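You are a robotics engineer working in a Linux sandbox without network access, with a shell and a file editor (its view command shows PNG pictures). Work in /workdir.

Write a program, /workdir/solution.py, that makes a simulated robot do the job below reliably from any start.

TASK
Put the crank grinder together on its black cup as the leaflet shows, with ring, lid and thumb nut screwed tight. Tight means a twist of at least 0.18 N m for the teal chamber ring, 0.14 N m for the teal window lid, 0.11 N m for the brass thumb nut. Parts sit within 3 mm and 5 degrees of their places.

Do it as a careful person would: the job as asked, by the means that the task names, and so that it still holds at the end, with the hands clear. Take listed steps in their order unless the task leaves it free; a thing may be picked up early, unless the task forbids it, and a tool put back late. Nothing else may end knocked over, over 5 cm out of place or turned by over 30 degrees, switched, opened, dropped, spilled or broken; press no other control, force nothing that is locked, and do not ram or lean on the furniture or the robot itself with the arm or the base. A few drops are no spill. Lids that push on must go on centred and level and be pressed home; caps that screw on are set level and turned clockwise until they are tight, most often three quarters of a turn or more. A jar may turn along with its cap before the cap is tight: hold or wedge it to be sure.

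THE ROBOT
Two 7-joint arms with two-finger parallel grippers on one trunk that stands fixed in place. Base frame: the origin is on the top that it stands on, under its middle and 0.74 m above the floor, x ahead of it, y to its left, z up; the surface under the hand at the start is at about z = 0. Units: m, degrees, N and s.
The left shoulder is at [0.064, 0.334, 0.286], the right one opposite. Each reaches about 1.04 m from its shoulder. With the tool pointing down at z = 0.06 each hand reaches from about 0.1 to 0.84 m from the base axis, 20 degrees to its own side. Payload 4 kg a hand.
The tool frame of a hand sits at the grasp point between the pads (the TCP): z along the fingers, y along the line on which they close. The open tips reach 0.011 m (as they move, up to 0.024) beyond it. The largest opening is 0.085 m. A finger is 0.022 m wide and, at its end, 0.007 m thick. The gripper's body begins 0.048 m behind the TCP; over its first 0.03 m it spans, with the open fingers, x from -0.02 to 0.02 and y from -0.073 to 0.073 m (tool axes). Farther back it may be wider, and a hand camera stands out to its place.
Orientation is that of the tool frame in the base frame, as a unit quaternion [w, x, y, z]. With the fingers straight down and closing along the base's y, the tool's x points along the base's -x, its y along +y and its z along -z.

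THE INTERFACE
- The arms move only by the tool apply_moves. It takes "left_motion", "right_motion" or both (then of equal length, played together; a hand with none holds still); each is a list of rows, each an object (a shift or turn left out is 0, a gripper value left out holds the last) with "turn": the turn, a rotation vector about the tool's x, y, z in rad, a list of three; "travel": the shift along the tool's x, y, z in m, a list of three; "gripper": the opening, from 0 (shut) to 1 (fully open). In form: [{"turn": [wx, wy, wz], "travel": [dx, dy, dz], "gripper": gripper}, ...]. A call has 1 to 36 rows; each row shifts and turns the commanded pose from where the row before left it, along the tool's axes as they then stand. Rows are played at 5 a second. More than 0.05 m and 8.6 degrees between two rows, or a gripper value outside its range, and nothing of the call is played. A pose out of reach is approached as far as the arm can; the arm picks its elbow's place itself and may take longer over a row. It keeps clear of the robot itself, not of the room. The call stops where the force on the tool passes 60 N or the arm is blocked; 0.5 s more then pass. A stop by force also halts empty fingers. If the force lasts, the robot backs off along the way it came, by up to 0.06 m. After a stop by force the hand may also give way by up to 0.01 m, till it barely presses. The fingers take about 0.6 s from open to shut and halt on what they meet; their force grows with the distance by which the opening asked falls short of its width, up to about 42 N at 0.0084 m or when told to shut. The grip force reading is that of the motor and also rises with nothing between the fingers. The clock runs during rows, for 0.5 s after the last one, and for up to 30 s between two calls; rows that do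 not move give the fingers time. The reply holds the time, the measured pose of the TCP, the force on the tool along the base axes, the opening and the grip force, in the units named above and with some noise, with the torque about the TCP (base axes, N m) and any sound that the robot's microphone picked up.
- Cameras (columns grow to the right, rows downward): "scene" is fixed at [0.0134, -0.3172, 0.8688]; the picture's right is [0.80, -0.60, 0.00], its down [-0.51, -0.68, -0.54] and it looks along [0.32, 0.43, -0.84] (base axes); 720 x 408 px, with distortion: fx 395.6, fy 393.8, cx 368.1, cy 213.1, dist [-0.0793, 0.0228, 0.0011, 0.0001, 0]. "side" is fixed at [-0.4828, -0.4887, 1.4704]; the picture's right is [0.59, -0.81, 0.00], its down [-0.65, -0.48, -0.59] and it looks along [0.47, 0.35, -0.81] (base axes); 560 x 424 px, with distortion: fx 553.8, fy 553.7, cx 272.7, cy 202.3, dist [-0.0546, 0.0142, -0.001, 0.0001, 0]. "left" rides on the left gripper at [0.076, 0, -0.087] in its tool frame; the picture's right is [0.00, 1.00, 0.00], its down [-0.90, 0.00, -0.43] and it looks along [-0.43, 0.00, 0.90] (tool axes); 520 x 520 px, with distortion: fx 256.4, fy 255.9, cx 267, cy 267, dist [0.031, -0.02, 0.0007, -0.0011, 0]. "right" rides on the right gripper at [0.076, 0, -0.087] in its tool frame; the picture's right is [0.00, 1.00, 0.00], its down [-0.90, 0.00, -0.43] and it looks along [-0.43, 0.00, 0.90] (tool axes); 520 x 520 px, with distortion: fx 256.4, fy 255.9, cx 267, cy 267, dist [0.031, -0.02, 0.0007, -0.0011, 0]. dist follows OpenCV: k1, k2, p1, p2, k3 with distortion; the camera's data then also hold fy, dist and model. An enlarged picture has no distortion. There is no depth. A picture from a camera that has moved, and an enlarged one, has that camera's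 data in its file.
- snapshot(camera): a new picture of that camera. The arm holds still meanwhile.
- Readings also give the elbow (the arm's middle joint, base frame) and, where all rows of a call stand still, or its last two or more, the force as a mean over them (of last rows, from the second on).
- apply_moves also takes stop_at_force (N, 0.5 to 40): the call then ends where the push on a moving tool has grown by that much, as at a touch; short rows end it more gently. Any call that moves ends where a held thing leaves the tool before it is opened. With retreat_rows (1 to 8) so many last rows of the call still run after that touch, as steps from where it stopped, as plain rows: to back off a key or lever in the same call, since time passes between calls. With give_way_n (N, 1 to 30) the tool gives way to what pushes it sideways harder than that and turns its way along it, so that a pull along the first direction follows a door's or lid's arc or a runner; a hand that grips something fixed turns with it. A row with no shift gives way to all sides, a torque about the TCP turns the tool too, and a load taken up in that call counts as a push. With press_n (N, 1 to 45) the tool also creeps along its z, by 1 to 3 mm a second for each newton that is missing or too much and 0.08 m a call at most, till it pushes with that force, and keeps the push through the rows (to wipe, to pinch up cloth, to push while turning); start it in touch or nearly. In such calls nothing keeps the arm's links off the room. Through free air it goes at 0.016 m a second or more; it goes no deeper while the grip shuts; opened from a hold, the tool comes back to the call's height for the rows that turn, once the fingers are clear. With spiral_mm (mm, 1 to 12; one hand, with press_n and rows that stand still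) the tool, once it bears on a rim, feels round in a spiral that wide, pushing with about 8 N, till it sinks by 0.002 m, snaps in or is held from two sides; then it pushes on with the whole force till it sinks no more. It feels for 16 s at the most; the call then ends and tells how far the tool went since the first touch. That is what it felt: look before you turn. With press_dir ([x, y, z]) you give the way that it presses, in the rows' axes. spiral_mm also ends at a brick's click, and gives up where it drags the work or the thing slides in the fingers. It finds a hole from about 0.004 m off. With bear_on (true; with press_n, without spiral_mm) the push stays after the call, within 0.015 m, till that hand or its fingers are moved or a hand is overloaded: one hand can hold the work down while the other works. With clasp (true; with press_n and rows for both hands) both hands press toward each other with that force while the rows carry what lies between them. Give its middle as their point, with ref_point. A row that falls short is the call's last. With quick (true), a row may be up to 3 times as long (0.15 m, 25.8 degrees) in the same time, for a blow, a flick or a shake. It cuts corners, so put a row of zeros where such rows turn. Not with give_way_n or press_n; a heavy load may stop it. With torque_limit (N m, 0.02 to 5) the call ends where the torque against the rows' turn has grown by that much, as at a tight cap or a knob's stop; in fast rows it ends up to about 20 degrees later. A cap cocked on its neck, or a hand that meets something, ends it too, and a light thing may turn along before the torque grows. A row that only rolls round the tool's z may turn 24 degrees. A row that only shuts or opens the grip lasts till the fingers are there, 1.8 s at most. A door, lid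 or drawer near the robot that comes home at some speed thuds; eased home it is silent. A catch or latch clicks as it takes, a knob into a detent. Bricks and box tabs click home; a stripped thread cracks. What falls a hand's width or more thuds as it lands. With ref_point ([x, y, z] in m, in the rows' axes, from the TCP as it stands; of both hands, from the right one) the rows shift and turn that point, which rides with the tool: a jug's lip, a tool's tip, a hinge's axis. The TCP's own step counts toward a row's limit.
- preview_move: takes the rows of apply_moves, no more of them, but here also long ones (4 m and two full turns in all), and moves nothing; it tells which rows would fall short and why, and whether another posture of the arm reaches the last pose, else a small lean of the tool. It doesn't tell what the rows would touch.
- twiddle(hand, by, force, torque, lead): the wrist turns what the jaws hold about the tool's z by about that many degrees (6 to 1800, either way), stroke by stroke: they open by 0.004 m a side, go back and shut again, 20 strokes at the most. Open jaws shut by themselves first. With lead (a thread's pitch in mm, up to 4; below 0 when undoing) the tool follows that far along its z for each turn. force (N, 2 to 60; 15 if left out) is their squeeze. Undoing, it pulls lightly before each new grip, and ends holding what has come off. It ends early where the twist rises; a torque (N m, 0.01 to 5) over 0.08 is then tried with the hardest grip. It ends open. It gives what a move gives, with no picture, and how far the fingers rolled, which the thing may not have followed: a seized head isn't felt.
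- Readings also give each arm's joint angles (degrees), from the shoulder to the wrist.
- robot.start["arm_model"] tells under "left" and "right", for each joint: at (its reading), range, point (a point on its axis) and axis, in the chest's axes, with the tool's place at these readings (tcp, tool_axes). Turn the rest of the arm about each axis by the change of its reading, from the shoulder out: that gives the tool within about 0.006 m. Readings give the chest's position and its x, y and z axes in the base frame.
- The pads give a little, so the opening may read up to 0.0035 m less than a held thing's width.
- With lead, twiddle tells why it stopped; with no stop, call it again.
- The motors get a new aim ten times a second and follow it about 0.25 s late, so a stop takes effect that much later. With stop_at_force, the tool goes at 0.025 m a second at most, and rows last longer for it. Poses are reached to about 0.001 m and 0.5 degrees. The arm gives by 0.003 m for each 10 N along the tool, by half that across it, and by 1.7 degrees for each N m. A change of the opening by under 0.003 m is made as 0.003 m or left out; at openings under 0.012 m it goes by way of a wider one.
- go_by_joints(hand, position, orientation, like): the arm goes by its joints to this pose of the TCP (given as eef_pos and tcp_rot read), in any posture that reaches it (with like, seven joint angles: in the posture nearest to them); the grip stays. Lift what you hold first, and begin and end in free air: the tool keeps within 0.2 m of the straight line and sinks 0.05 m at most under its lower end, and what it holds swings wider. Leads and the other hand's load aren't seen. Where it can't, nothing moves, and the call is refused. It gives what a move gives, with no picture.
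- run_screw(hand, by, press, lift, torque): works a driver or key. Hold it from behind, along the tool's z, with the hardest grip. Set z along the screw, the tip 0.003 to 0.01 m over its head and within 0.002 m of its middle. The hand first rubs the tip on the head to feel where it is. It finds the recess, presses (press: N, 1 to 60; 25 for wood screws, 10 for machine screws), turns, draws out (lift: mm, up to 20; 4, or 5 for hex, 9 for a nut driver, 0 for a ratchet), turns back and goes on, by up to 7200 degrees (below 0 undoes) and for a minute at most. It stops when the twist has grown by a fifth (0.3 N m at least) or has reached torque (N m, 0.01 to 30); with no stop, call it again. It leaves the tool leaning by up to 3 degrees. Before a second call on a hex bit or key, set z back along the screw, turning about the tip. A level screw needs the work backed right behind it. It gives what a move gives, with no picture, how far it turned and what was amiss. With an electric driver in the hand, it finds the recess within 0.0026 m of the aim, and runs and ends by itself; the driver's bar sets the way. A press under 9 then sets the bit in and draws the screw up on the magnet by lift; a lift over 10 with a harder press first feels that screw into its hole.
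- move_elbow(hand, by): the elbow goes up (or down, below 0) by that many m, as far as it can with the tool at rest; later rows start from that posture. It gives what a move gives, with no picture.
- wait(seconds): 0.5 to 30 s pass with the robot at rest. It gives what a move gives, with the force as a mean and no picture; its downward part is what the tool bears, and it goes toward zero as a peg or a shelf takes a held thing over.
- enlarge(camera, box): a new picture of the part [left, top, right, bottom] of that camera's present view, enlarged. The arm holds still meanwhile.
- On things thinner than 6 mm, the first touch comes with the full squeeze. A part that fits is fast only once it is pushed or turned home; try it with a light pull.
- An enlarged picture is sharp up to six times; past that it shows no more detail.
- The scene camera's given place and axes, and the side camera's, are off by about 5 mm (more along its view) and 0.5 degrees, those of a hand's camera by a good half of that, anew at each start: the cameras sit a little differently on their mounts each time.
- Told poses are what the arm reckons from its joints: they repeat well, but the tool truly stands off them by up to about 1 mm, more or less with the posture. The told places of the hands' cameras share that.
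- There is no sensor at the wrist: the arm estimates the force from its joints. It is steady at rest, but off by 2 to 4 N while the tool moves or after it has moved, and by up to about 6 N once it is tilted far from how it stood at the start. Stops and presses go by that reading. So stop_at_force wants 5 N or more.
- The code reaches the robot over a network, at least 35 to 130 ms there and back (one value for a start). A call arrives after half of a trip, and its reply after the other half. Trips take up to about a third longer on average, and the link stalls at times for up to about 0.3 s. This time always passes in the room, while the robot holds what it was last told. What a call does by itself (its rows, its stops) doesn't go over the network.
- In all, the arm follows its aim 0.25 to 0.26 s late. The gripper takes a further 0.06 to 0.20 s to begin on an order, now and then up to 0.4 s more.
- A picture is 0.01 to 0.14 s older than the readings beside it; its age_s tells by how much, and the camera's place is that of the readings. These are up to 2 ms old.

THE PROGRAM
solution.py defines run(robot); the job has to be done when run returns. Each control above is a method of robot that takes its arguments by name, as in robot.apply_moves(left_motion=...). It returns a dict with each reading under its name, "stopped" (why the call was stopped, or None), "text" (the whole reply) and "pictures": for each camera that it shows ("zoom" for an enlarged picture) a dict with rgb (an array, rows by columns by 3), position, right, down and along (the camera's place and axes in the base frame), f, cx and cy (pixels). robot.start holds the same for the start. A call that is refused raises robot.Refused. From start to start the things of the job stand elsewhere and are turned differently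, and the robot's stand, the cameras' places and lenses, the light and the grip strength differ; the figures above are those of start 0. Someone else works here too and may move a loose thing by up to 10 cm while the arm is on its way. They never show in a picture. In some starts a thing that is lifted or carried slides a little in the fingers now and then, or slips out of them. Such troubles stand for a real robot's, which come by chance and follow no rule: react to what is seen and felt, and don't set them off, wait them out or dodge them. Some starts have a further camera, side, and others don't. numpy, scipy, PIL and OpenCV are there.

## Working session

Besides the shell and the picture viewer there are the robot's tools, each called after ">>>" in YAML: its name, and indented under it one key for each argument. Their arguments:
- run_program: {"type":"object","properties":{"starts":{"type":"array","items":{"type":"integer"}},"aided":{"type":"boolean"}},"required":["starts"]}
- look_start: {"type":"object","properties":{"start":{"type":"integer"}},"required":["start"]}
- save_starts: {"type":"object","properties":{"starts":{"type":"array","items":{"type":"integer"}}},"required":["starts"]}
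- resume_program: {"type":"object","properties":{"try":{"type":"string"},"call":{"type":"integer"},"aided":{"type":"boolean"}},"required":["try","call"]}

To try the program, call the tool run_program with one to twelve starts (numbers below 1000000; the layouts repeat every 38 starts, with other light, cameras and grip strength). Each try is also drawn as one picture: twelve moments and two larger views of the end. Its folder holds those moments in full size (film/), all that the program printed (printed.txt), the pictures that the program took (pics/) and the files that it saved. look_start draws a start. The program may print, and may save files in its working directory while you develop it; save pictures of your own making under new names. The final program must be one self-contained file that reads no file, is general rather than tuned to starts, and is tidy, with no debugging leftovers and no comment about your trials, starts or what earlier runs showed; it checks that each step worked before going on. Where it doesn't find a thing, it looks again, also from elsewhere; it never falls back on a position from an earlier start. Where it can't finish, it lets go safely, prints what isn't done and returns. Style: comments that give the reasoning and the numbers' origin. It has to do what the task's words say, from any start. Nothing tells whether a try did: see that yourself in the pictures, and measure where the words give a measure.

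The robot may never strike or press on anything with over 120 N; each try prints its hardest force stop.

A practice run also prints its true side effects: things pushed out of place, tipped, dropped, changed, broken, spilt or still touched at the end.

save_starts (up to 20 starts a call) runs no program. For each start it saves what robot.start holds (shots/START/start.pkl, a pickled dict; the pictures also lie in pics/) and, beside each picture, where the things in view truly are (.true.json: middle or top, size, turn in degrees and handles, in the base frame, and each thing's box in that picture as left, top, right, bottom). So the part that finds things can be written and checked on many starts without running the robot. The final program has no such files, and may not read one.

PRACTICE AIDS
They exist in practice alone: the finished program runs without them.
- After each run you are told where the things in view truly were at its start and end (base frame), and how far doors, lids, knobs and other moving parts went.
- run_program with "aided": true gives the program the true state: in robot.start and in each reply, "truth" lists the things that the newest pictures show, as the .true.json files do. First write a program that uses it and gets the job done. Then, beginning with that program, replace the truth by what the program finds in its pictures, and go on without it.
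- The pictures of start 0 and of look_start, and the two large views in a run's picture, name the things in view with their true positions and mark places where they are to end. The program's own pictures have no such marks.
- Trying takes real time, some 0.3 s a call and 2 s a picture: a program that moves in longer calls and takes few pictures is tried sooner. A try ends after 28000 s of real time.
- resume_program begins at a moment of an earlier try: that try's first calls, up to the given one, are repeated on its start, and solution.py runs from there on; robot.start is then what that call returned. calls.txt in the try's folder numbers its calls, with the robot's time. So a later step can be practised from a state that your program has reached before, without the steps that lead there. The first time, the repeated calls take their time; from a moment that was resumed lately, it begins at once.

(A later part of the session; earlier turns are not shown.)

>>> run_program:
  starts: [38,39,40,45,51,54,59,61,65,66,67,75]
  aided: true

```text
start 38: the program ran to its end; ended at 36 s after 29 calls; force stops 0; side effects: none; picture: runs/029_start38/film.png
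truly, at the start (base frame, m): black catch cup middle [0.354, 0.243, 0.011], turned -9.0 degrees; gold sifting screen middle [0.383, 0.422, 0.006], turned -52.0 degrees; red toothed plate middle [0.413, -0.12, 0.008], turned -172.0 degrees; purple rotor middle [0.274, 0.189, 0.021], turned 47.0 degrees; grinder crank middle [0.19, -0.154, 0.015], turned 22.0 degrees; teal chamber ring middle [0.238, -0.024, 0.017], turned 103.0 degrees; teal window lid middle [0.352, 0.076, 0.011], turned -58.0 degrees; brass thumb nut middle [0.242, 0.075, 0.006], turned -39.0 degrees; leaflet middle [0.596, 0.135, 0.133], turned -95.0 degrees; stock carton middle [0.3, -0.37, 0.045], turned -87.0 degrees; stock carton middle [0.3, 0.63, 0.045], turned -93.0 degrees
truly, at the end (base frame, m): black catch cup middle [0.354, 0.243, 0.011], turned -9.0 degrees; gold sifting screen middle [0.383, 0.422, 0.006], turned -52.0 degrees; red toothed plate middle [0.413, -0.12, 0.008], turned -172.0 degrees; purple rotor middle [0.274, 0.189, 0.021], turned 47.0 degrees; grinder crank middle [0.19, -0.154, 0.015], turned 22.0 degrees; teal chamber ring middle [0.238, -0.024, 0.017], turned 103.0 degrees; teal window lid middle [0.352, 0.076, 0.011], turned -58.0 degrees; brass thumb nut middle [0.242, 0.075, 0.006], turned -39.0 degrees; stock carton middle [0.3, -0.37, 0.045], turned -87.0 degrees; stock carton middle [0.3, 0.63, 0.045], turned -93.0 degrees
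left [-53.2  24.8 -82.7  79.4  24.4  96.5 153.9] -> [-41.   13.4 -53.   79.6  10.4  92.1 168.9] 1.9 None [ 0.3 -0.3 -0.1  0.   0.   0. ]
right [ 21.2  24.8 -23.2  59.6   9.7  97.2 138.8] -> [ 21.2  24.8 -23.2  59.6   9.7  97.2 138.8] 0.9 None [ 0.2  0.  -0.3  0.   0.   0. ]
grip 27.2 err [0.36 0.53 0.32 0.05 0.13 0.09] [0.8 1.1 0.7 0.1 0.3 0.2] [ 0.8 -0.9  0.3  0.   0.2 -0.1] real 28

start 39: the program ran to its end; ended at 34 s after 29 calls; force stops 0; side effects: none; picture: runs/029_start39/film.png
truly, at the start (base frame, m): black catch cup middle [0.201, 0.228, 0.011], turned 36.0 degrees; gold sifting screen middle [0.405, 0.109, 0.006], turned -18.0 degrees; red toothed plate middle [0.14, -0.061, 0.008], turned -154.0 degrees; purple rotor middle [0.174, 0.361, 0.021], turned 45.0 degrees; grinder crank middle [0.222, -0.207, 0.015], turned 15.0 degrees; teal chamber ring middle [0.317, -0.242, 0.017], turned 114.0 degrees; teal window lid middle [0.275, 0.056, 0.011], turned 172.0 degrees; brass thumb nut middle [0.47, 0.279, 0.006], turned -107.0 degrees; leaflet middle [0.653, 0.077, 0.133], turned -92.0 degrees; stock carton middle [0.35, 0.58, 0.045], turned -93.0 degrees; stock carton middle [0.35, -0.42, 0.045], turned -87.0 degrees
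truly, at the end (base frame, m): black catch cup middle [0.201, 0.228, 0.011], turned 36.0 degrees; gold sifting screen middle [0.405, 0.109, 0.006], turned -18.0 degrees; red toothed plate middle [0.14, -0.061, 0.008], turned -154.0 degrees; purple rotor middle [0.174, 0.361, 0.021], turned 45.0 degrees; grinder crank middle [0.222, -0.207, 0.015], turned 15.0 degrees; teal chamber ring middle [0.317, -0.242, 0.017], turned 114.0 degrees; teal window lid middle [0.275, 0.056, 0.011], turned 172.0 degrees; brass thumb nut middle [0.47, 0.279, 0.006], turned -107.0 degrees; stock carton middle [0.35, -0.42, 0.045], turned -87.0 degrees; stock carton middle [0.35, 0.58, 0.045], turned -93.0 degrees
left [-47.2  22.2 -74.2  77.9  21.4  95.3 156.3] -> [-39.4  15.7 -56.1  78.1  13.   92.9 165. ] 1.4 None [-0.2  0.   0.3  0.   0.   0. ]
right [ 26.7  25.8 -16.3  57.1   7.1  97.9 139.5] -> [ 26.7  25.8 -16.3  57.1   7.1  97.9 139.5] 0.9 None [-0.7  0.1 -0.2  0.   0.   0. ]
grip 17.3 err [0.3  0.57 0.42 0.12 0.11 0.13] [0.7 1.5 1.2 0.2 0.3 0.2] [ 0.1 -1.4  0.1  0.2  0.3 -0.2] real 28

start 40: the program ran to its end; ended at 34 s after 29 calls; force stops 0; side effects: none; picture: runs/029_start40/film.png
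truly, at the start (base frame, m): black catch cup middle [0.128, 0.06, 0.011], turned 165.0 degrees; gold sifting screen middle [0.025, 0.227, 0.006], turned 115.0 degrees; red toothed plate middle [0.318, -0.248, 0.008], turned -106.0 degrees; purple rotor middle [0.112, -0.055, 0.021], turned 72.0 degrees; grinder crank middle [0.324, -0.143, 0.015], turned 7.0 degrees; teal chamber ring middle [0.365, 0.118, 0.017], turned -145.0 degrees; teal window lid middle [0.235, 0.268, 0.011], turned 167.0 degrees; brass thumb nut middle [0.28, 0.182, 0.006], turned -23.0 degrees; leaflet middle [0.556, 0.042, 0.133], turned -93.0 degrees
truly, at the end (base frame, m): black catch cup middle [0.128, 0.06, 0.011], turned 165.0 degrees; gold sifting screen middle [0.025, 0.227, 0.006], turned 115.0 degrees; red toothed plate middle [0.318, -0.248, 0.008], turned -106.0 degrees; purple rotor middle [0.112, -0.055, 0.021], turned 72.0 degrees; grinder crank middle [0.324, -0.143, 0.015], turned 7.0 degrees; teal chamber ring middle [0.365, 0.118, 0.017], turned -145.0 degrees; teal window lid middle [0.235, 0.268, 0.011], turned 167.0 degrees; brass thumb nut middle [0.28, 0.182, 0.006], turned -23.0 degrees; stock carton middle [0.25, 0.48, 0.045], turned -93.0 degrees; stock carton middle [0.25, -0.52, 0.045], turned -87.0 degrees
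left [-10.3  28.3 -50.8  61.8  21.8  98.8 146.6] -> [  3.2  23.  -22.8  62.2   8.7  96.3 156.6] 1.8 None [ 0.1 -0.3 -0.1  0.   0.   0. ]
right [ -9.1  16.6 -45.8  75.   11.8  93.2 145.2] -> [  2.9  13.6 -27.5  75.4   6.2  92.4 150.6] 1.5 None [-0.1 -0.3  0.3  0.   0.  -0.1]
grip 23.5 err [0.42 0.65 0.19 0.11 0.14 0.16] [0.8 1.2 0.3 0.2 0.3 0.3] [ 0.3 -1.1 -0.2 -0.1  0.2 -0.2] real 29

start 45: the program ran to its end; ended at 37 s after 29 calls; force stops 0; side effects: none; picture: runs/029_start45/film.png
truly, at the start (base frame, m): black catch cup middle [0.42, -0.229, 0.011], turned -165.0 degrees; gold sifting screen middle [0.256, 0.058, 0.006], turned -50.0 degrees; red toothed plate middle [0.46, 0.06, 0.008], turned -63.0 degrees; purple rotor middle [0.528, 0.148, 0.021], turned 175.0 degrees; grinder crank middle [0.517, -0.161, 0.015], turned 13.0 degrees; teal chamber ring middle [0.182, -0.33, 0.017], turned 131.0 degrees; teal window lid middle [0.214, 0.208, 0.011], turned 29.0 degrees; brass thumb nut middle [0.407, -0.102, 0.006], turned -110.0 degrees; leaflet middle [0.713, -0.11, 0.133], turned -91.0 degrees; stock carton middle [0.4, -0.57, 0.045], turned -87.0 degrees; stock carton middle [0.4, 0.43, 0.045], turned -93.0 degrees
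truly, at the end (base frame, m): black catch cup middle [0.42, -0.229, 0.011], turned -165.0 degrees; gold sifting screen middle [0.256, 0.058, 0.006], turned -50.0 degrees; red toothed plate middle [0.46, 0.06, 0.008], turned -63.0 degrees; purple rotor middle [0.528, 0.148, 0.021], turned 175.0 degrees; grinder crank middle [0.517, -0.161, 0.015], turned 13.0 degrees; teal chamber ring middle [0.182, -0.33, 0.017], turned 131.0 degrees; teal window lid middle [0.214, 0.208, 0.011], turned 29.0 degrees; brass thumb nut middle [0.407, -0.102, 0.006], turned -110.0 degrees; stock carton middle [0.4, 0.43, 0.045], turned -93.0 degrees; stock carton middle [0.4, -0.57, 0.045], turned -87.0 degrees
left [ 12.3  22.2 -30.6  64.8  11.2  95.8 140.1] -> [ 26.2  19.8  -7.2  65.4   2.4  95.  147.2] 1.7 None [-0.1  0.2 -0.1  0.   0.   0. ]
right [-25.7  22.8 -56.1  70.7  18.9  95.8 153.7] -> [ -2.   15.8 -16.   71.5   4.4  93.3 166.8] 2.2 None [ 0.1  0.1  0.1  0.  -0.1  0. ]
grip 17.6 err [0.45 0.27 0.27 0.12 0.09 0.14] [0.8 0.7 0.7 0.2 0.2 0.3] [ 0.7  0.   0.  -0.2  0.1  0.1] real 31

start 51: the program ran to its end; ended at 34 s after 29 calls; force stops 0; side effects: none; picture: runs/029_start51/film.png
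truly, at the start (base frame, m): black catch cup middle [0.165, 0.259, 0.011], turned -101.0 degrees; gold sifting screen middle [-0.097, 0.251, 0.006], turned -25.0 degrees; red toothed plate middle [0.186, -0.191, 0.008], turned 23.0 degrees; purple rotor middle [0.317, 0.124, 0.021], turned 19.0 degrees; grinder crank middle [0.201, 0.068, 0.015], turned 110.0 degrees; teal chamber ring middle [0.314, -0.006, 0.017], turned 20.0 degrees; teal window lid middle [0.056, 0.126, 0.011], turned 105.0 degrees; brass thumb nut middle [0.453, 0.061, 0.006], turned -107.0 degrees; leaflet middle [0.394, 0.331, 0.133], turned -45.0 degrees; stock carton middle [0.509, -0.226, 0.045], turned -42.0 degrees
truly, at the end (base frame, m): black catch cup middle [0.165, 0.259, 0.011], turned -101.0 degrees; gold sifting screen middle [-0.097, 0.251, 0.006], turned -25.0 degrees; red toothed plate middle [0.186, -0.191, 0.008], turned 23.0 degrees; purple rotor middle [0.317, 0.124, 0.021], turned 19.0 degrees; grinder crank middle [0.201, 0.068, 0.015], turned 110.0 degrees; teal chamber ring middle [0.314, -0.006, 0.017], turned 20.0 degrees; teal window lid middle [0.056, 0.126, 0.011], turned 105.0 degrees; brass thumb nut middle [0.453, 0.061, 0.006], turned -107.0 degrees; leaflet middle [0.394, 0.331, 0.133], turned -45.0 degrees; stock carton middle [0.509, -0.226, 0.045], turned -42.0 degrees
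left [ -25.4   25.9   24.1   57.2  -10.3   98.9 -134.5] -> [ -25.4   25.9   24.1   57.2  -10.3   98.9 -134.5] 0.9 None [-0.2 -0.3  0.2  0.   0.  -0. ]
right [ 50.1  25.    0.   57.3   0.   97.6 129.9] -> [ 50.1  24.9   0.   57.3   0.   97.6 129.9] 0.9 None [-0.6 -0.4  0.   0.   0.   0. ]
grip 22.3 err [0.41 0.74 0.3  0.06 0.14 0.11] [0.9 1.7 0.8 0.1 0.3 0.2] [-0.2 -1.7 -0.2  0.   0.2 -0.2] real 29

start 54: the program ran to its end; ended at 34 s after 29 calls; force stops 0; side effects: none; picture: runs/029_start54/film.png
truly, at the start (base frame, m): black catch cup middle [0.354, 0.24, 0.011], turned -176.0 degrees; gold sifting screen middle [0.275, 0.298, 0.006], turned -9.0 degrees; red toothed plate middle [0.315, -0.051, 0.008], turned -13.0 degrees; purple rotor middle [0.409, 0.059, 0.021], turned 111.0 degrees; grinder crank middle [0.24, -0.271, 0.015], turned -175.0 degrees; teal chamber ring middle [0.189, 0.103, 0.017], turned 82.0 degrees; teal window lid middle [0.155, 0.307, 0.011], turned -174.0 degrees; brass thumb nut middle [0.105, -0.087, 0.006], turned -11.0 degrees; leaflet middle [0.59, 0.175, 0.133], turned -85.0 degrees; stock carton middle [0.3, 0.63, 0.045], turned -93.0 degrees
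truly, at the end (base frame, m): black catch cup middle [0.354, 0.24, 0.011], turned -176.0 degrees; gold sifting screen middle [0.275, 0.298, 0.006], turned -9.0 degrees; red toothed plate middle [0.315, -0.051, 0.008], turned -13.0 degrees; purple rotor middle [0.409, 0.059, 0.021], turned 111.0 degrees; grinder crank middle [0.24, -0.271, 0.015], turned -175.0 degrees; teal chamber ring middle [0.189, 0.103, 0.017], turned 82.0 degrees; teal window lid middle [0.155, 0.307, 0.011], turned -174.0 degrees; brass thumb nut middle [0.105, -0.087, 0.006], turned -11.0 degrees; stock carton middle [0.3, -0.37, 0.045], turned -87.0 degrees; stock carton middle [0.3, 0.63, 0.045], turned -93.0 degrees
left [  23.6   20.6   51.7   70.6  -16.1   96.  -155.4] -> [  17.2   18.8   40.6   70.3  -12.1   95.1 -159.2] 1.3 None [0.1 0.  0.  0.  0.  0. ]
right [ 45.1  19.8  -1.2  65.1   0.4  95.1 133.8] -> [ 45.1  19.8  -1.2  65.1   0.4  95.1 133.8] 0.8 None [ 0.  -0.2  0.1  0.   0.   0. ]
grip 31.4 err [0.33 0.57 0.29 0.09 0.05 0.08] [0.8 1.2 0.7 0.3 0.1 0.1] [-0.8 -0.   0.4 -0.1 -0.  -0.1] real 30

start 59: the program ran to its end; ended at 34 s after 29 calls; force stops 0; side effects: none; picture: runs/029_start59/film.png
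truly, at the start (base frame, m): black catch cup middle [0.324, 0.22, 0.011], turned 176.0 degrees; gold sifting screen middle [0.158, 0.341, 0.006], turned 119.0 degrees; red toothed plate middle [0.263, -0.122, 0.008], turned 145.0 degrees; purple rotor middle [0.208, 0.21, 0.021], turned -80.0 degrees; grinder crank middle [0.316, 0.014, 0.015], turned 62.0 degrees; teal chamber ring middle [0.376, -0.237, 0.017], turned -8.0 degrees; teal window lid middle [0.346, 0.113, 0.011], turned -104.0 degrees; brass thumb nut middle [0.253, 0.139, 0.006], turned 78.0 degrees; leaflet middle [0.529, -0.016, 0.133], turned -91.0 degrees; stock carton middle [0.25, 0.48, 0.045], turned -93.0 degrees
truly, at the end (base frame, m): black catch cup middle [0.324, 0.22, 0.011], turned 176.0 degrees; gold sifting screen middle [0.158, 0.341, 0.006], turned 119.0 degrees; red toothed plate middle [0.263, -0.122, 0.008], turned 145.0 degrees; purple rotor middle [0.208, 0.21, 0.021], turned -80.0 degrees; grinder crank middle [0.316, 0.014, 0.015], turned 62.0 degrees; teal chamber ring middle [0.376, -0.237, 0.017], turned -8.0 degrees; teal window lid middle [0.346, 0.113, 0.011], turned -104.0 degrees; brass thumb nut middle [0.253, 0.139, 0.006], turned 78.0 degrees; stock carton middle [0.25, 0.48, 0.045], turned -93.0 degrees; stock carton middle [0.25, -0.52, 0.045], turned -87.0 degrees
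left [   9.4   16.3   30.9   71.9   -8.3   93.9 -159.8] -> [   9.3   16.3   30.9   71.9   -8.3   93.9 -159.8] 0.9 None [-0.3 -0.5 -0.2  0.   0.   0. ]
right [ 19.3  24.4 -25.2  60.6  10.2  96.9 138.8] -> [ 19.3  24.4 -25.2  60.6  10.2  96.9 138.8] 0.8 None [-0.5  0.4 -0.1  0.   0.   0. ]
grip 21.3 err [0.23 0.51 0.29 0.11 0.14 0.12] [0.7 1.6 0.8 0.2 0.2 0.2] [ 0.   0.5 -0.8 -0.2  0.1 -0.1] real 28

start 61: the program ran to its end; ended at 36 s after 29 calls; force stops 0; side effects: none; picture: runs/029_start61/film.png
truly, at the start (base frame, m): black catch cup middle [0.36, 0.248, 0.011], turned -111.0 degrees; gold sifting screen middle [0.155, 0.128, 0.006], turned -135.0 degrees; red toothed plate middle [0.271, 0.101, 0.008], turned -139.0 degrees; purple rotor middle [0.349, 0.417, 0.021], turned 158.0 degrees; grinder crank middle [0.135, -0.239, 0.015], turned 62.0 degrees; teal chamber ring middle [0.235, -0.019, 0.017], turned -140.0 degrees; teal window lid middle [0.252, 0.364, 0.011], turned 179.0 degrees; brass thumb nut middle [0.368, 0.156, 0.006], turned -151.0 degrees; leaflet middle [0.532, 0.134, 0.133], turned -89.0 degrees; stock carton middle [0.25, 0.63, 0.045], turned -93.0 degrees; stock carton middle [0.25, -0.37, 0.045], turned -87.0 degrees
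truly, at the end (base frame, m): black catch cup middle [0.36, 0.248, 0.011], turned -111.0 degrees; gold sifting screen middle [0.155, 0.128, 0.006], turned -135.0 degrees; red toothed plate middle [0.271, 0.101, 0.008], turned -139.0 degrees; purple rotor middle [0.349, 0.417, 0.021], turned 158.0 degrees; grinder crank middle [0.135, -0.239, 0.015], turned 62.0 degrees; teal chamber ring middle [0.235, -0.019, 0.017], turned -140.0 degrees; teal window lid middle [0.252, 0.364, 0.011], turned 179.0 degrees; brass thumb nut middle [0.368, 0.156, 0.006], turned -151.0 degrees; stock carton middle [0.25, -0.37, 0.045], turned -87.0 degrees; stock carton middle [0.25, 0.63, 0.045], turned -93.0 degrees
left [ -15.2   17.7   28.    69.8   -8.2   94.5 -138.7] -> [ -15.2   17.7   28.    69.8   -8.2   94.5 -138.7] 0.9 None [-0.3 -0.6  0.1  0.   0.   0. ]
right [ 46.   21.5  -2.   62.8   0.7  95.7 132.3] -> [ 46.   21.5  -2.   62.6   0.7  95.8 132.3] 0.9 None [ 0.2 -0.4  0.2  0.   0.   0. ]
grip 31.3 err [0.43 0.7  0.34 0.18 0.13 0.11] [0.9 1.3 0.7 0.5 0.4 0.3] [-0.6  0.1 -0.1 -0.3  0.1  0.1] real 32

start 65: the program ran to its end; ended at 35 s after 29 calls; force stops 0; side effects: none; picture: runs/029_start65/film.png
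truly, at the start (base frame, m): black catch cup middle [0.301, 0.188, 0.011], turned 50.0 degrees; gold sifting screen middle [0.178, -0.019, 0.006], turned 98.0 degrees; red toothed plate middle [0.235, -0.141, 0.008], turned 139.0 degrees; purple rotor middle [-0.028, 0.252, 0.021], turned -30.0 degrees; grinder crank middle [0.139, -0.227, 0.015], turned 85.0 degrees; teal chamber ring middle [0.127, 0.096, 0.017], turned 124.0 degrees; teal window lid middle [0.204, 0.266, 0.011], turned -172.0 degrees; brass thumb nut middle [0.056, -0.214, 0.006], turned -159.0 degrees; leaflet middle [0.498, 0.106, 0.133], turned -91.0 degrees
truly, at the end (base frame, m): black catch cup middle [0.301, 0.188, 0.011], turned 50.0 degrees; gold sifting screen middle [0.178, -0.019, 0.006], turned 98.0 degrees; red toothed plate middle [0.235, -0.141, 0.008], turned 139.0 degrees; purple rotor middle [-0.028, 0.252, 0.021], turned -30.0 degrees; grinder crank middle [0.139, -0.227, 0.015], turned 85.0 degrees; teal chamber ring middle [0.127, 0.096, 0.017], turned 124.0 degrees; teal window lid middle [0.204, 0.266, 0.011], turned -172.0 degrees; brass thumb nut middle [0.056, -0.214, 0.006], turned -159.0 degrees; stock carton middle [0.2, -0.47, 0.045], turned -87.0 degrees; stock carton middle [0.2, 0.53, 0.045], turned -93.0 degrees
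left [-34.7  25.6 -62.5  69.7  22.7  97.2 157.7] -> [-24.1  19.6 -40.1  70.1  12.5  94.4 166.6] 1.6 None [-0.3 -0.3  0.1  0.  -0.1 -0.1]
right [  9.6  21.9 -33.5  65.7  11.9  95.6 140. ] -> [ 21.3  19.5 -13.7  66.2   4.6  94.7 146.1] 1.6 None [-0.2 -0.2  0.   0.1  0.   0. ]
grip 35.2 err [0.33 0.51 0.43 0.1  0.09 0.09] [0.9 1.8 1.  0.2 0.2 0.3] [-0.1 -1.8  0.2  0.1  0.1  0.1] real 32

start 66: the program ran to its end; ended at 35 s after 29 calls; force stops 0; side effects: none; picture: runs/029_start66/film.png
truly, at the start (base frame, m): black catch cup middle [0.341, -0.103, 0.011], turned -56.0 degrees; gold sifting screen middle [0.044, 0.225, 0.006], turned 16.0 degrees; red toothed plate middle [0.135, 0.061, 0.008], turned 108.0 degrees; purple rotor middle [0.219, 0.032, 0.021], turned 68.0 degrees; grinder crank middle [0.34, 0.057, 0.015], turned 112.0 degrees; teal chamber ring middle [0.221, -0.081, 0.017], turned -20.0 degrees; teal window lid middle [0.123, 0.188, 0.011], turned 40.0 degrees; brass thumb nut middle [-0.034, 0.073, 0.006], turned -117.0 degrees; leaflet middle [0.364, 0.333, 0.133], turned -45.0 degrees; stock carton middle [0.544, -0.262, 0.045], turned -42.0 degrees
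truly, at the end (base frame, m): black catch cup middle [0.341, -0.103, 0.011], turned -56.0 degrees; gold sifting screen middle [0.044, 0.225, 0.006], turned 16.0 degrees; red toothed plate middle [0.135, 0.061, 0.008], turned 108.0 degrees; purple rotor middle [0.219, 0.032, 0.021], turned 68.0 degrees; grinder crank middle [0.34, 0.057, 0.015], turned 112.0 degrees; teal chamber ring middle [0.221, -0.081, 0.017], turned -20.0 degrees; teal window lid middle [0.123, 0.188, 0.011], turned 40.0 degrees; brass thumb nut middle [-0.034, 0.073, 0.006], turned -117.0 degrees; leaflet middle [0.364, 0.333, 0.133], turned -45.0 degrees; stock carton middle [0.544, -0.262, 0.045], turned -42.0 degrees
left [-29.3  25.8 -65.2  70.6  23.4  97.1 149.6] -> [  3.9  15.1  -7.4  71.9   1.9  93.  169.1] 2.8 None [-0.3 -0.3  0.1  0.   0.   0. ]
right [ 12.   21.5 -29.8  65.6  10.5  95.4 141. ] -> [ 29.5  18.9  -1.   66.4   0.3  94.6 149.5] 1.7 None [-0.4 -0.4  0.2  0.   0.1  0. ]
grip 29.7 err [0.4  0.6  0.14 0.1  0.16 0.13] [1.3 1.6 0.5 0.3 0.5 0.3] [ 0.  -1.6 -0.1  0.1  0.5 -0.1] real 31

start 67: the program ran to its end; ended at 34 s after 29 calls; force stops 0; side effects: none; picture: runs/029_start67/film.png
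truly, at the start (base frame, m): black catch cup middle [0.107, -0.004, 0.011], turned -5.0 degrees; gold sifting screen middle [0.519, 0.138, 0.006], turned -53.0 degrees; red toothed plate middle [0.269, -0.038, 0.008], turned -171.0 degrees; purple rotor middle [0.15, -0.116, 0.021], turned 117.0 degrees; grinder crank middle [0.227, -0.111, 0.015], turned -3.0 degrees; teal chamber ring middle [0.226, -0.47, 0.017], turned -109.0 degrees; teal window lid middle [0.24, 0.13, 0.011], turned 0.0 degrees; brass thumb nut middle [0.15, -0.519, 0.006], turned 68.0 degrees; leaflet middle [0.508, -0.278, 0.133], turned -102.0 degrees; stock carton middle [0.3, 0.33, 0.045], turned -93.0 degrees
truly, at the end (base frame, m): black catch cup middle [0.107, -0.004, 0.011], turned -5.0 degrees; gold sifting screen middle [0.519, 0.138, 0.006], turned -53.0 degrees; red toothed plate middle [0.269, -0.038, 0.008], turned -171.0 degrees; purple rotor middle [0.15, -0.116, 0.021], turned 117.0 degrees; grinder crank middle [0.227, -0.111, 0.015], turned -3.0 degrees; teal chamber ring middle [0.226, -0.47, 0.017], turned -109.0 degrees; teal window lid middle [0.24, 0.13, 0.011], turned 0.0 degrees; brass thumb nut middle [0.15, -0.519, 0.006], turned 68.0 degrees; stock carton middle [0.3, 0.33, 0.045], turned -93.0 degrees; leaflet middle [0.508, -0.278, 0.133], turned -102.0 degrees; stock carton middle [0.3, -0.67, 0.045], turned -87.0 degrees; orange name card middle [0.359, 0.75, 0.063], turned -90.0 degrees; green name card middle [0.321, 0.75, 0.063], turned -90.0 degrees
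left [-31.8  21.3 -75.9  79.3  20.7  95.  138.9] -> [-21.1  13.6 -53.1  79.4  10.9  92.3 149.4] 1.7 None [ 0.2  0.1 -0.1  0.   0.   0. ]
right [ -4.4  17.8 -42.9  73.   12.   93.6 143.7] -> [  8.4  14.9 -23.1  73.4   5.7  92.8 149.6] 1.5 None [-0.1  0.1 -0.4  0.1 -0.   0. ]
grip 21.6 err [0.38 0.45 0.33 0.16 0.14 0.12] [0.6 1.5 1.2 0.3 0.4 0.3] [ 0.5 -0.5  0.   0.3  0.2  0.1] real 28

start 75: the program ran to its end; ended at 23 s after 18 calls; force stops 0; side effects: none; picture: runs/029_start75/film.png
truly, at the start (base frame, m): black catch cup middle [0.275, -0.178, 0.011], turned -32.0 degrees; gold sifting screen middle [0.21, 0.354, 0.006], turned -159.0 degrees; red toothed plate middle [0.342, -0.071, 0.008], turned -141.0 degrees; purple rotor middle [0.201, 0.277, 0.021], turned 87.0 degrees; grinder crank middle [0.186, -0.24, 0.015], turned -121.0 degrees; teal chamber ring middle [0.101, 0.103, 0.017], turned -165.0 degrees; teal window lid middle [0.275, 0.017, 0.011], turned 105.0 degrees; brass thumb nut middle [0.151, -0.143, 0.006], turned -137.0 degrees; leaflet middle [0.524, 0.137, 0.133], turned -87.0 degrees; stock carton middle [0.25, -0.42, 0.045], turned -87.0 degrees
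truly, at the end (base frame, m): black catch cup middle [0.275, -0.178, 0.011], turned -32.0 degrees; gold sifting screen middle [0.21, 0.354, 0.006], turned -159.0 degrees; red toothed plate middle [0.342, -0.071, 0.008], turned -141.0 degrees; purple rotor middle [0.201, 0.277, 0.021], turned 87.0 degrees; grinder crank middle [0.186, -0.24, 0.015], turned -121.0 degrees; teal chamber ring middle [0.101, 0.103, 0.017], turned -165.0 degrees; teal window lid middle [0.275, 0.017, 0.011], turned 105.0 degrees; brass thumb nut middle [0.151, -0.143, 0.006], turned -137.0 degrees; leaflet middle [0.524, 0.137, 0.133], turned -87.0 degrees; stock carton middle [0.25, -0.42, 0.045], turned -87.0 degrees
left [ 37.   50.9  -1.2  11.1   0.9 117.8 142.6] -> [ 37.   50.9  -1.2  11.1   0.9 117.8 142.6] 0.8 None [ -0.9   0.2 -10.3   0.   -0.2  -0.1]
right [  39.5   23.9   84.1   78.6  -24.    98.  -139.4] -> [  26.9   14.4   55.5   78.3  -11.8   93.4 -152.9] 1.9 None [-0.2 -0.3 -0.2  0.   0.   0. ]
TROUBLE left [ 0.36  0.46  0.4   0.    0.   20.  ] the left arm finds no clear way [ 37.   50.9  -1.2  11.1   0.9 117.8 142.6]
TROUBLE left [ 0.27  0.15  0.4   0.    0.   15.  ] the left arm finds no clear way [ 37.   50.9  -1.2  11.1   0.9 117.8 142.6]
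TROUBLE left [  0.33   0.12   0.4    0.    -0.   -20.  ] the left arm finds no clear way [ 37.   50.9  -1.2  11.1   0.9 117.8 142.6]
TROUBLE left [  0.36   0.46   0.4    0.    -0.   -15.  ] the left arm finds no clear way [ 37.   50.9  -1.2  11.1   0.9 117.8 142.6]
grip 32.4 err [0.42 0.23 1.82 0.07 0.07 0.1 ] [ 1.   0.7 10.1  0.1  0.2  0.2] [ 0.4 -0.1  0.1  0.1  0.1 -0.1] real 20
```

```bash
cd /workdir && ls && ls src dev && wc -l src/* dev/*.py
```

```text
__pycache__
dev
pics
runs
shots
solution.py
src
start0
dev:
aid.py
build.sh
e1.py
e10.py
e2.py
e3.py
e4.py
e5.py
e6.py
e7.py
e8.py
e9.py
fit1.py
fit2.py
fit3.py
fit4.py
kin0.py
lay.py
lib0.py
mont.py
off.py
src_old1
t_cal.py
t_held.py
t_mut.py
x_base.py

src:
a_head.py
c_arm.py
d_rig.py
e_view.py
f_parts.py
g_eyes.py
   94 src/a_head.py
  141 src/c_arm.py
  175 src/d_rig.py
  192 src/e_view.py
   49 src/f_parts.py
   61 src/g_eyes.py
   14 dev/aid.py
   31 dev/e1.py
   21 dev/e10.py
   45 dev/e2.py
   67 dev/e3.py
   71 dev/e4.py
   29 dev/e5.py
   12 dev/e6.py
   15 dev/e7.py
   18 dev/e8.py
   14 dev/e9.py
   21 dev/fit1.py
   64 dev/fit2.py
   22 dev/fit3.py
   43 dev/fit4.py
   50 dev/kin0.py
   27 dev/lay.py
   50 dev/lib0.py
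   16 dev/mont.py
   11 dev/off.py
   12 dev/t_cal.py
   15 dev/t_held.py
   15 dev/t_mut.py
  114 dev/x_base.py
 1509 total
```

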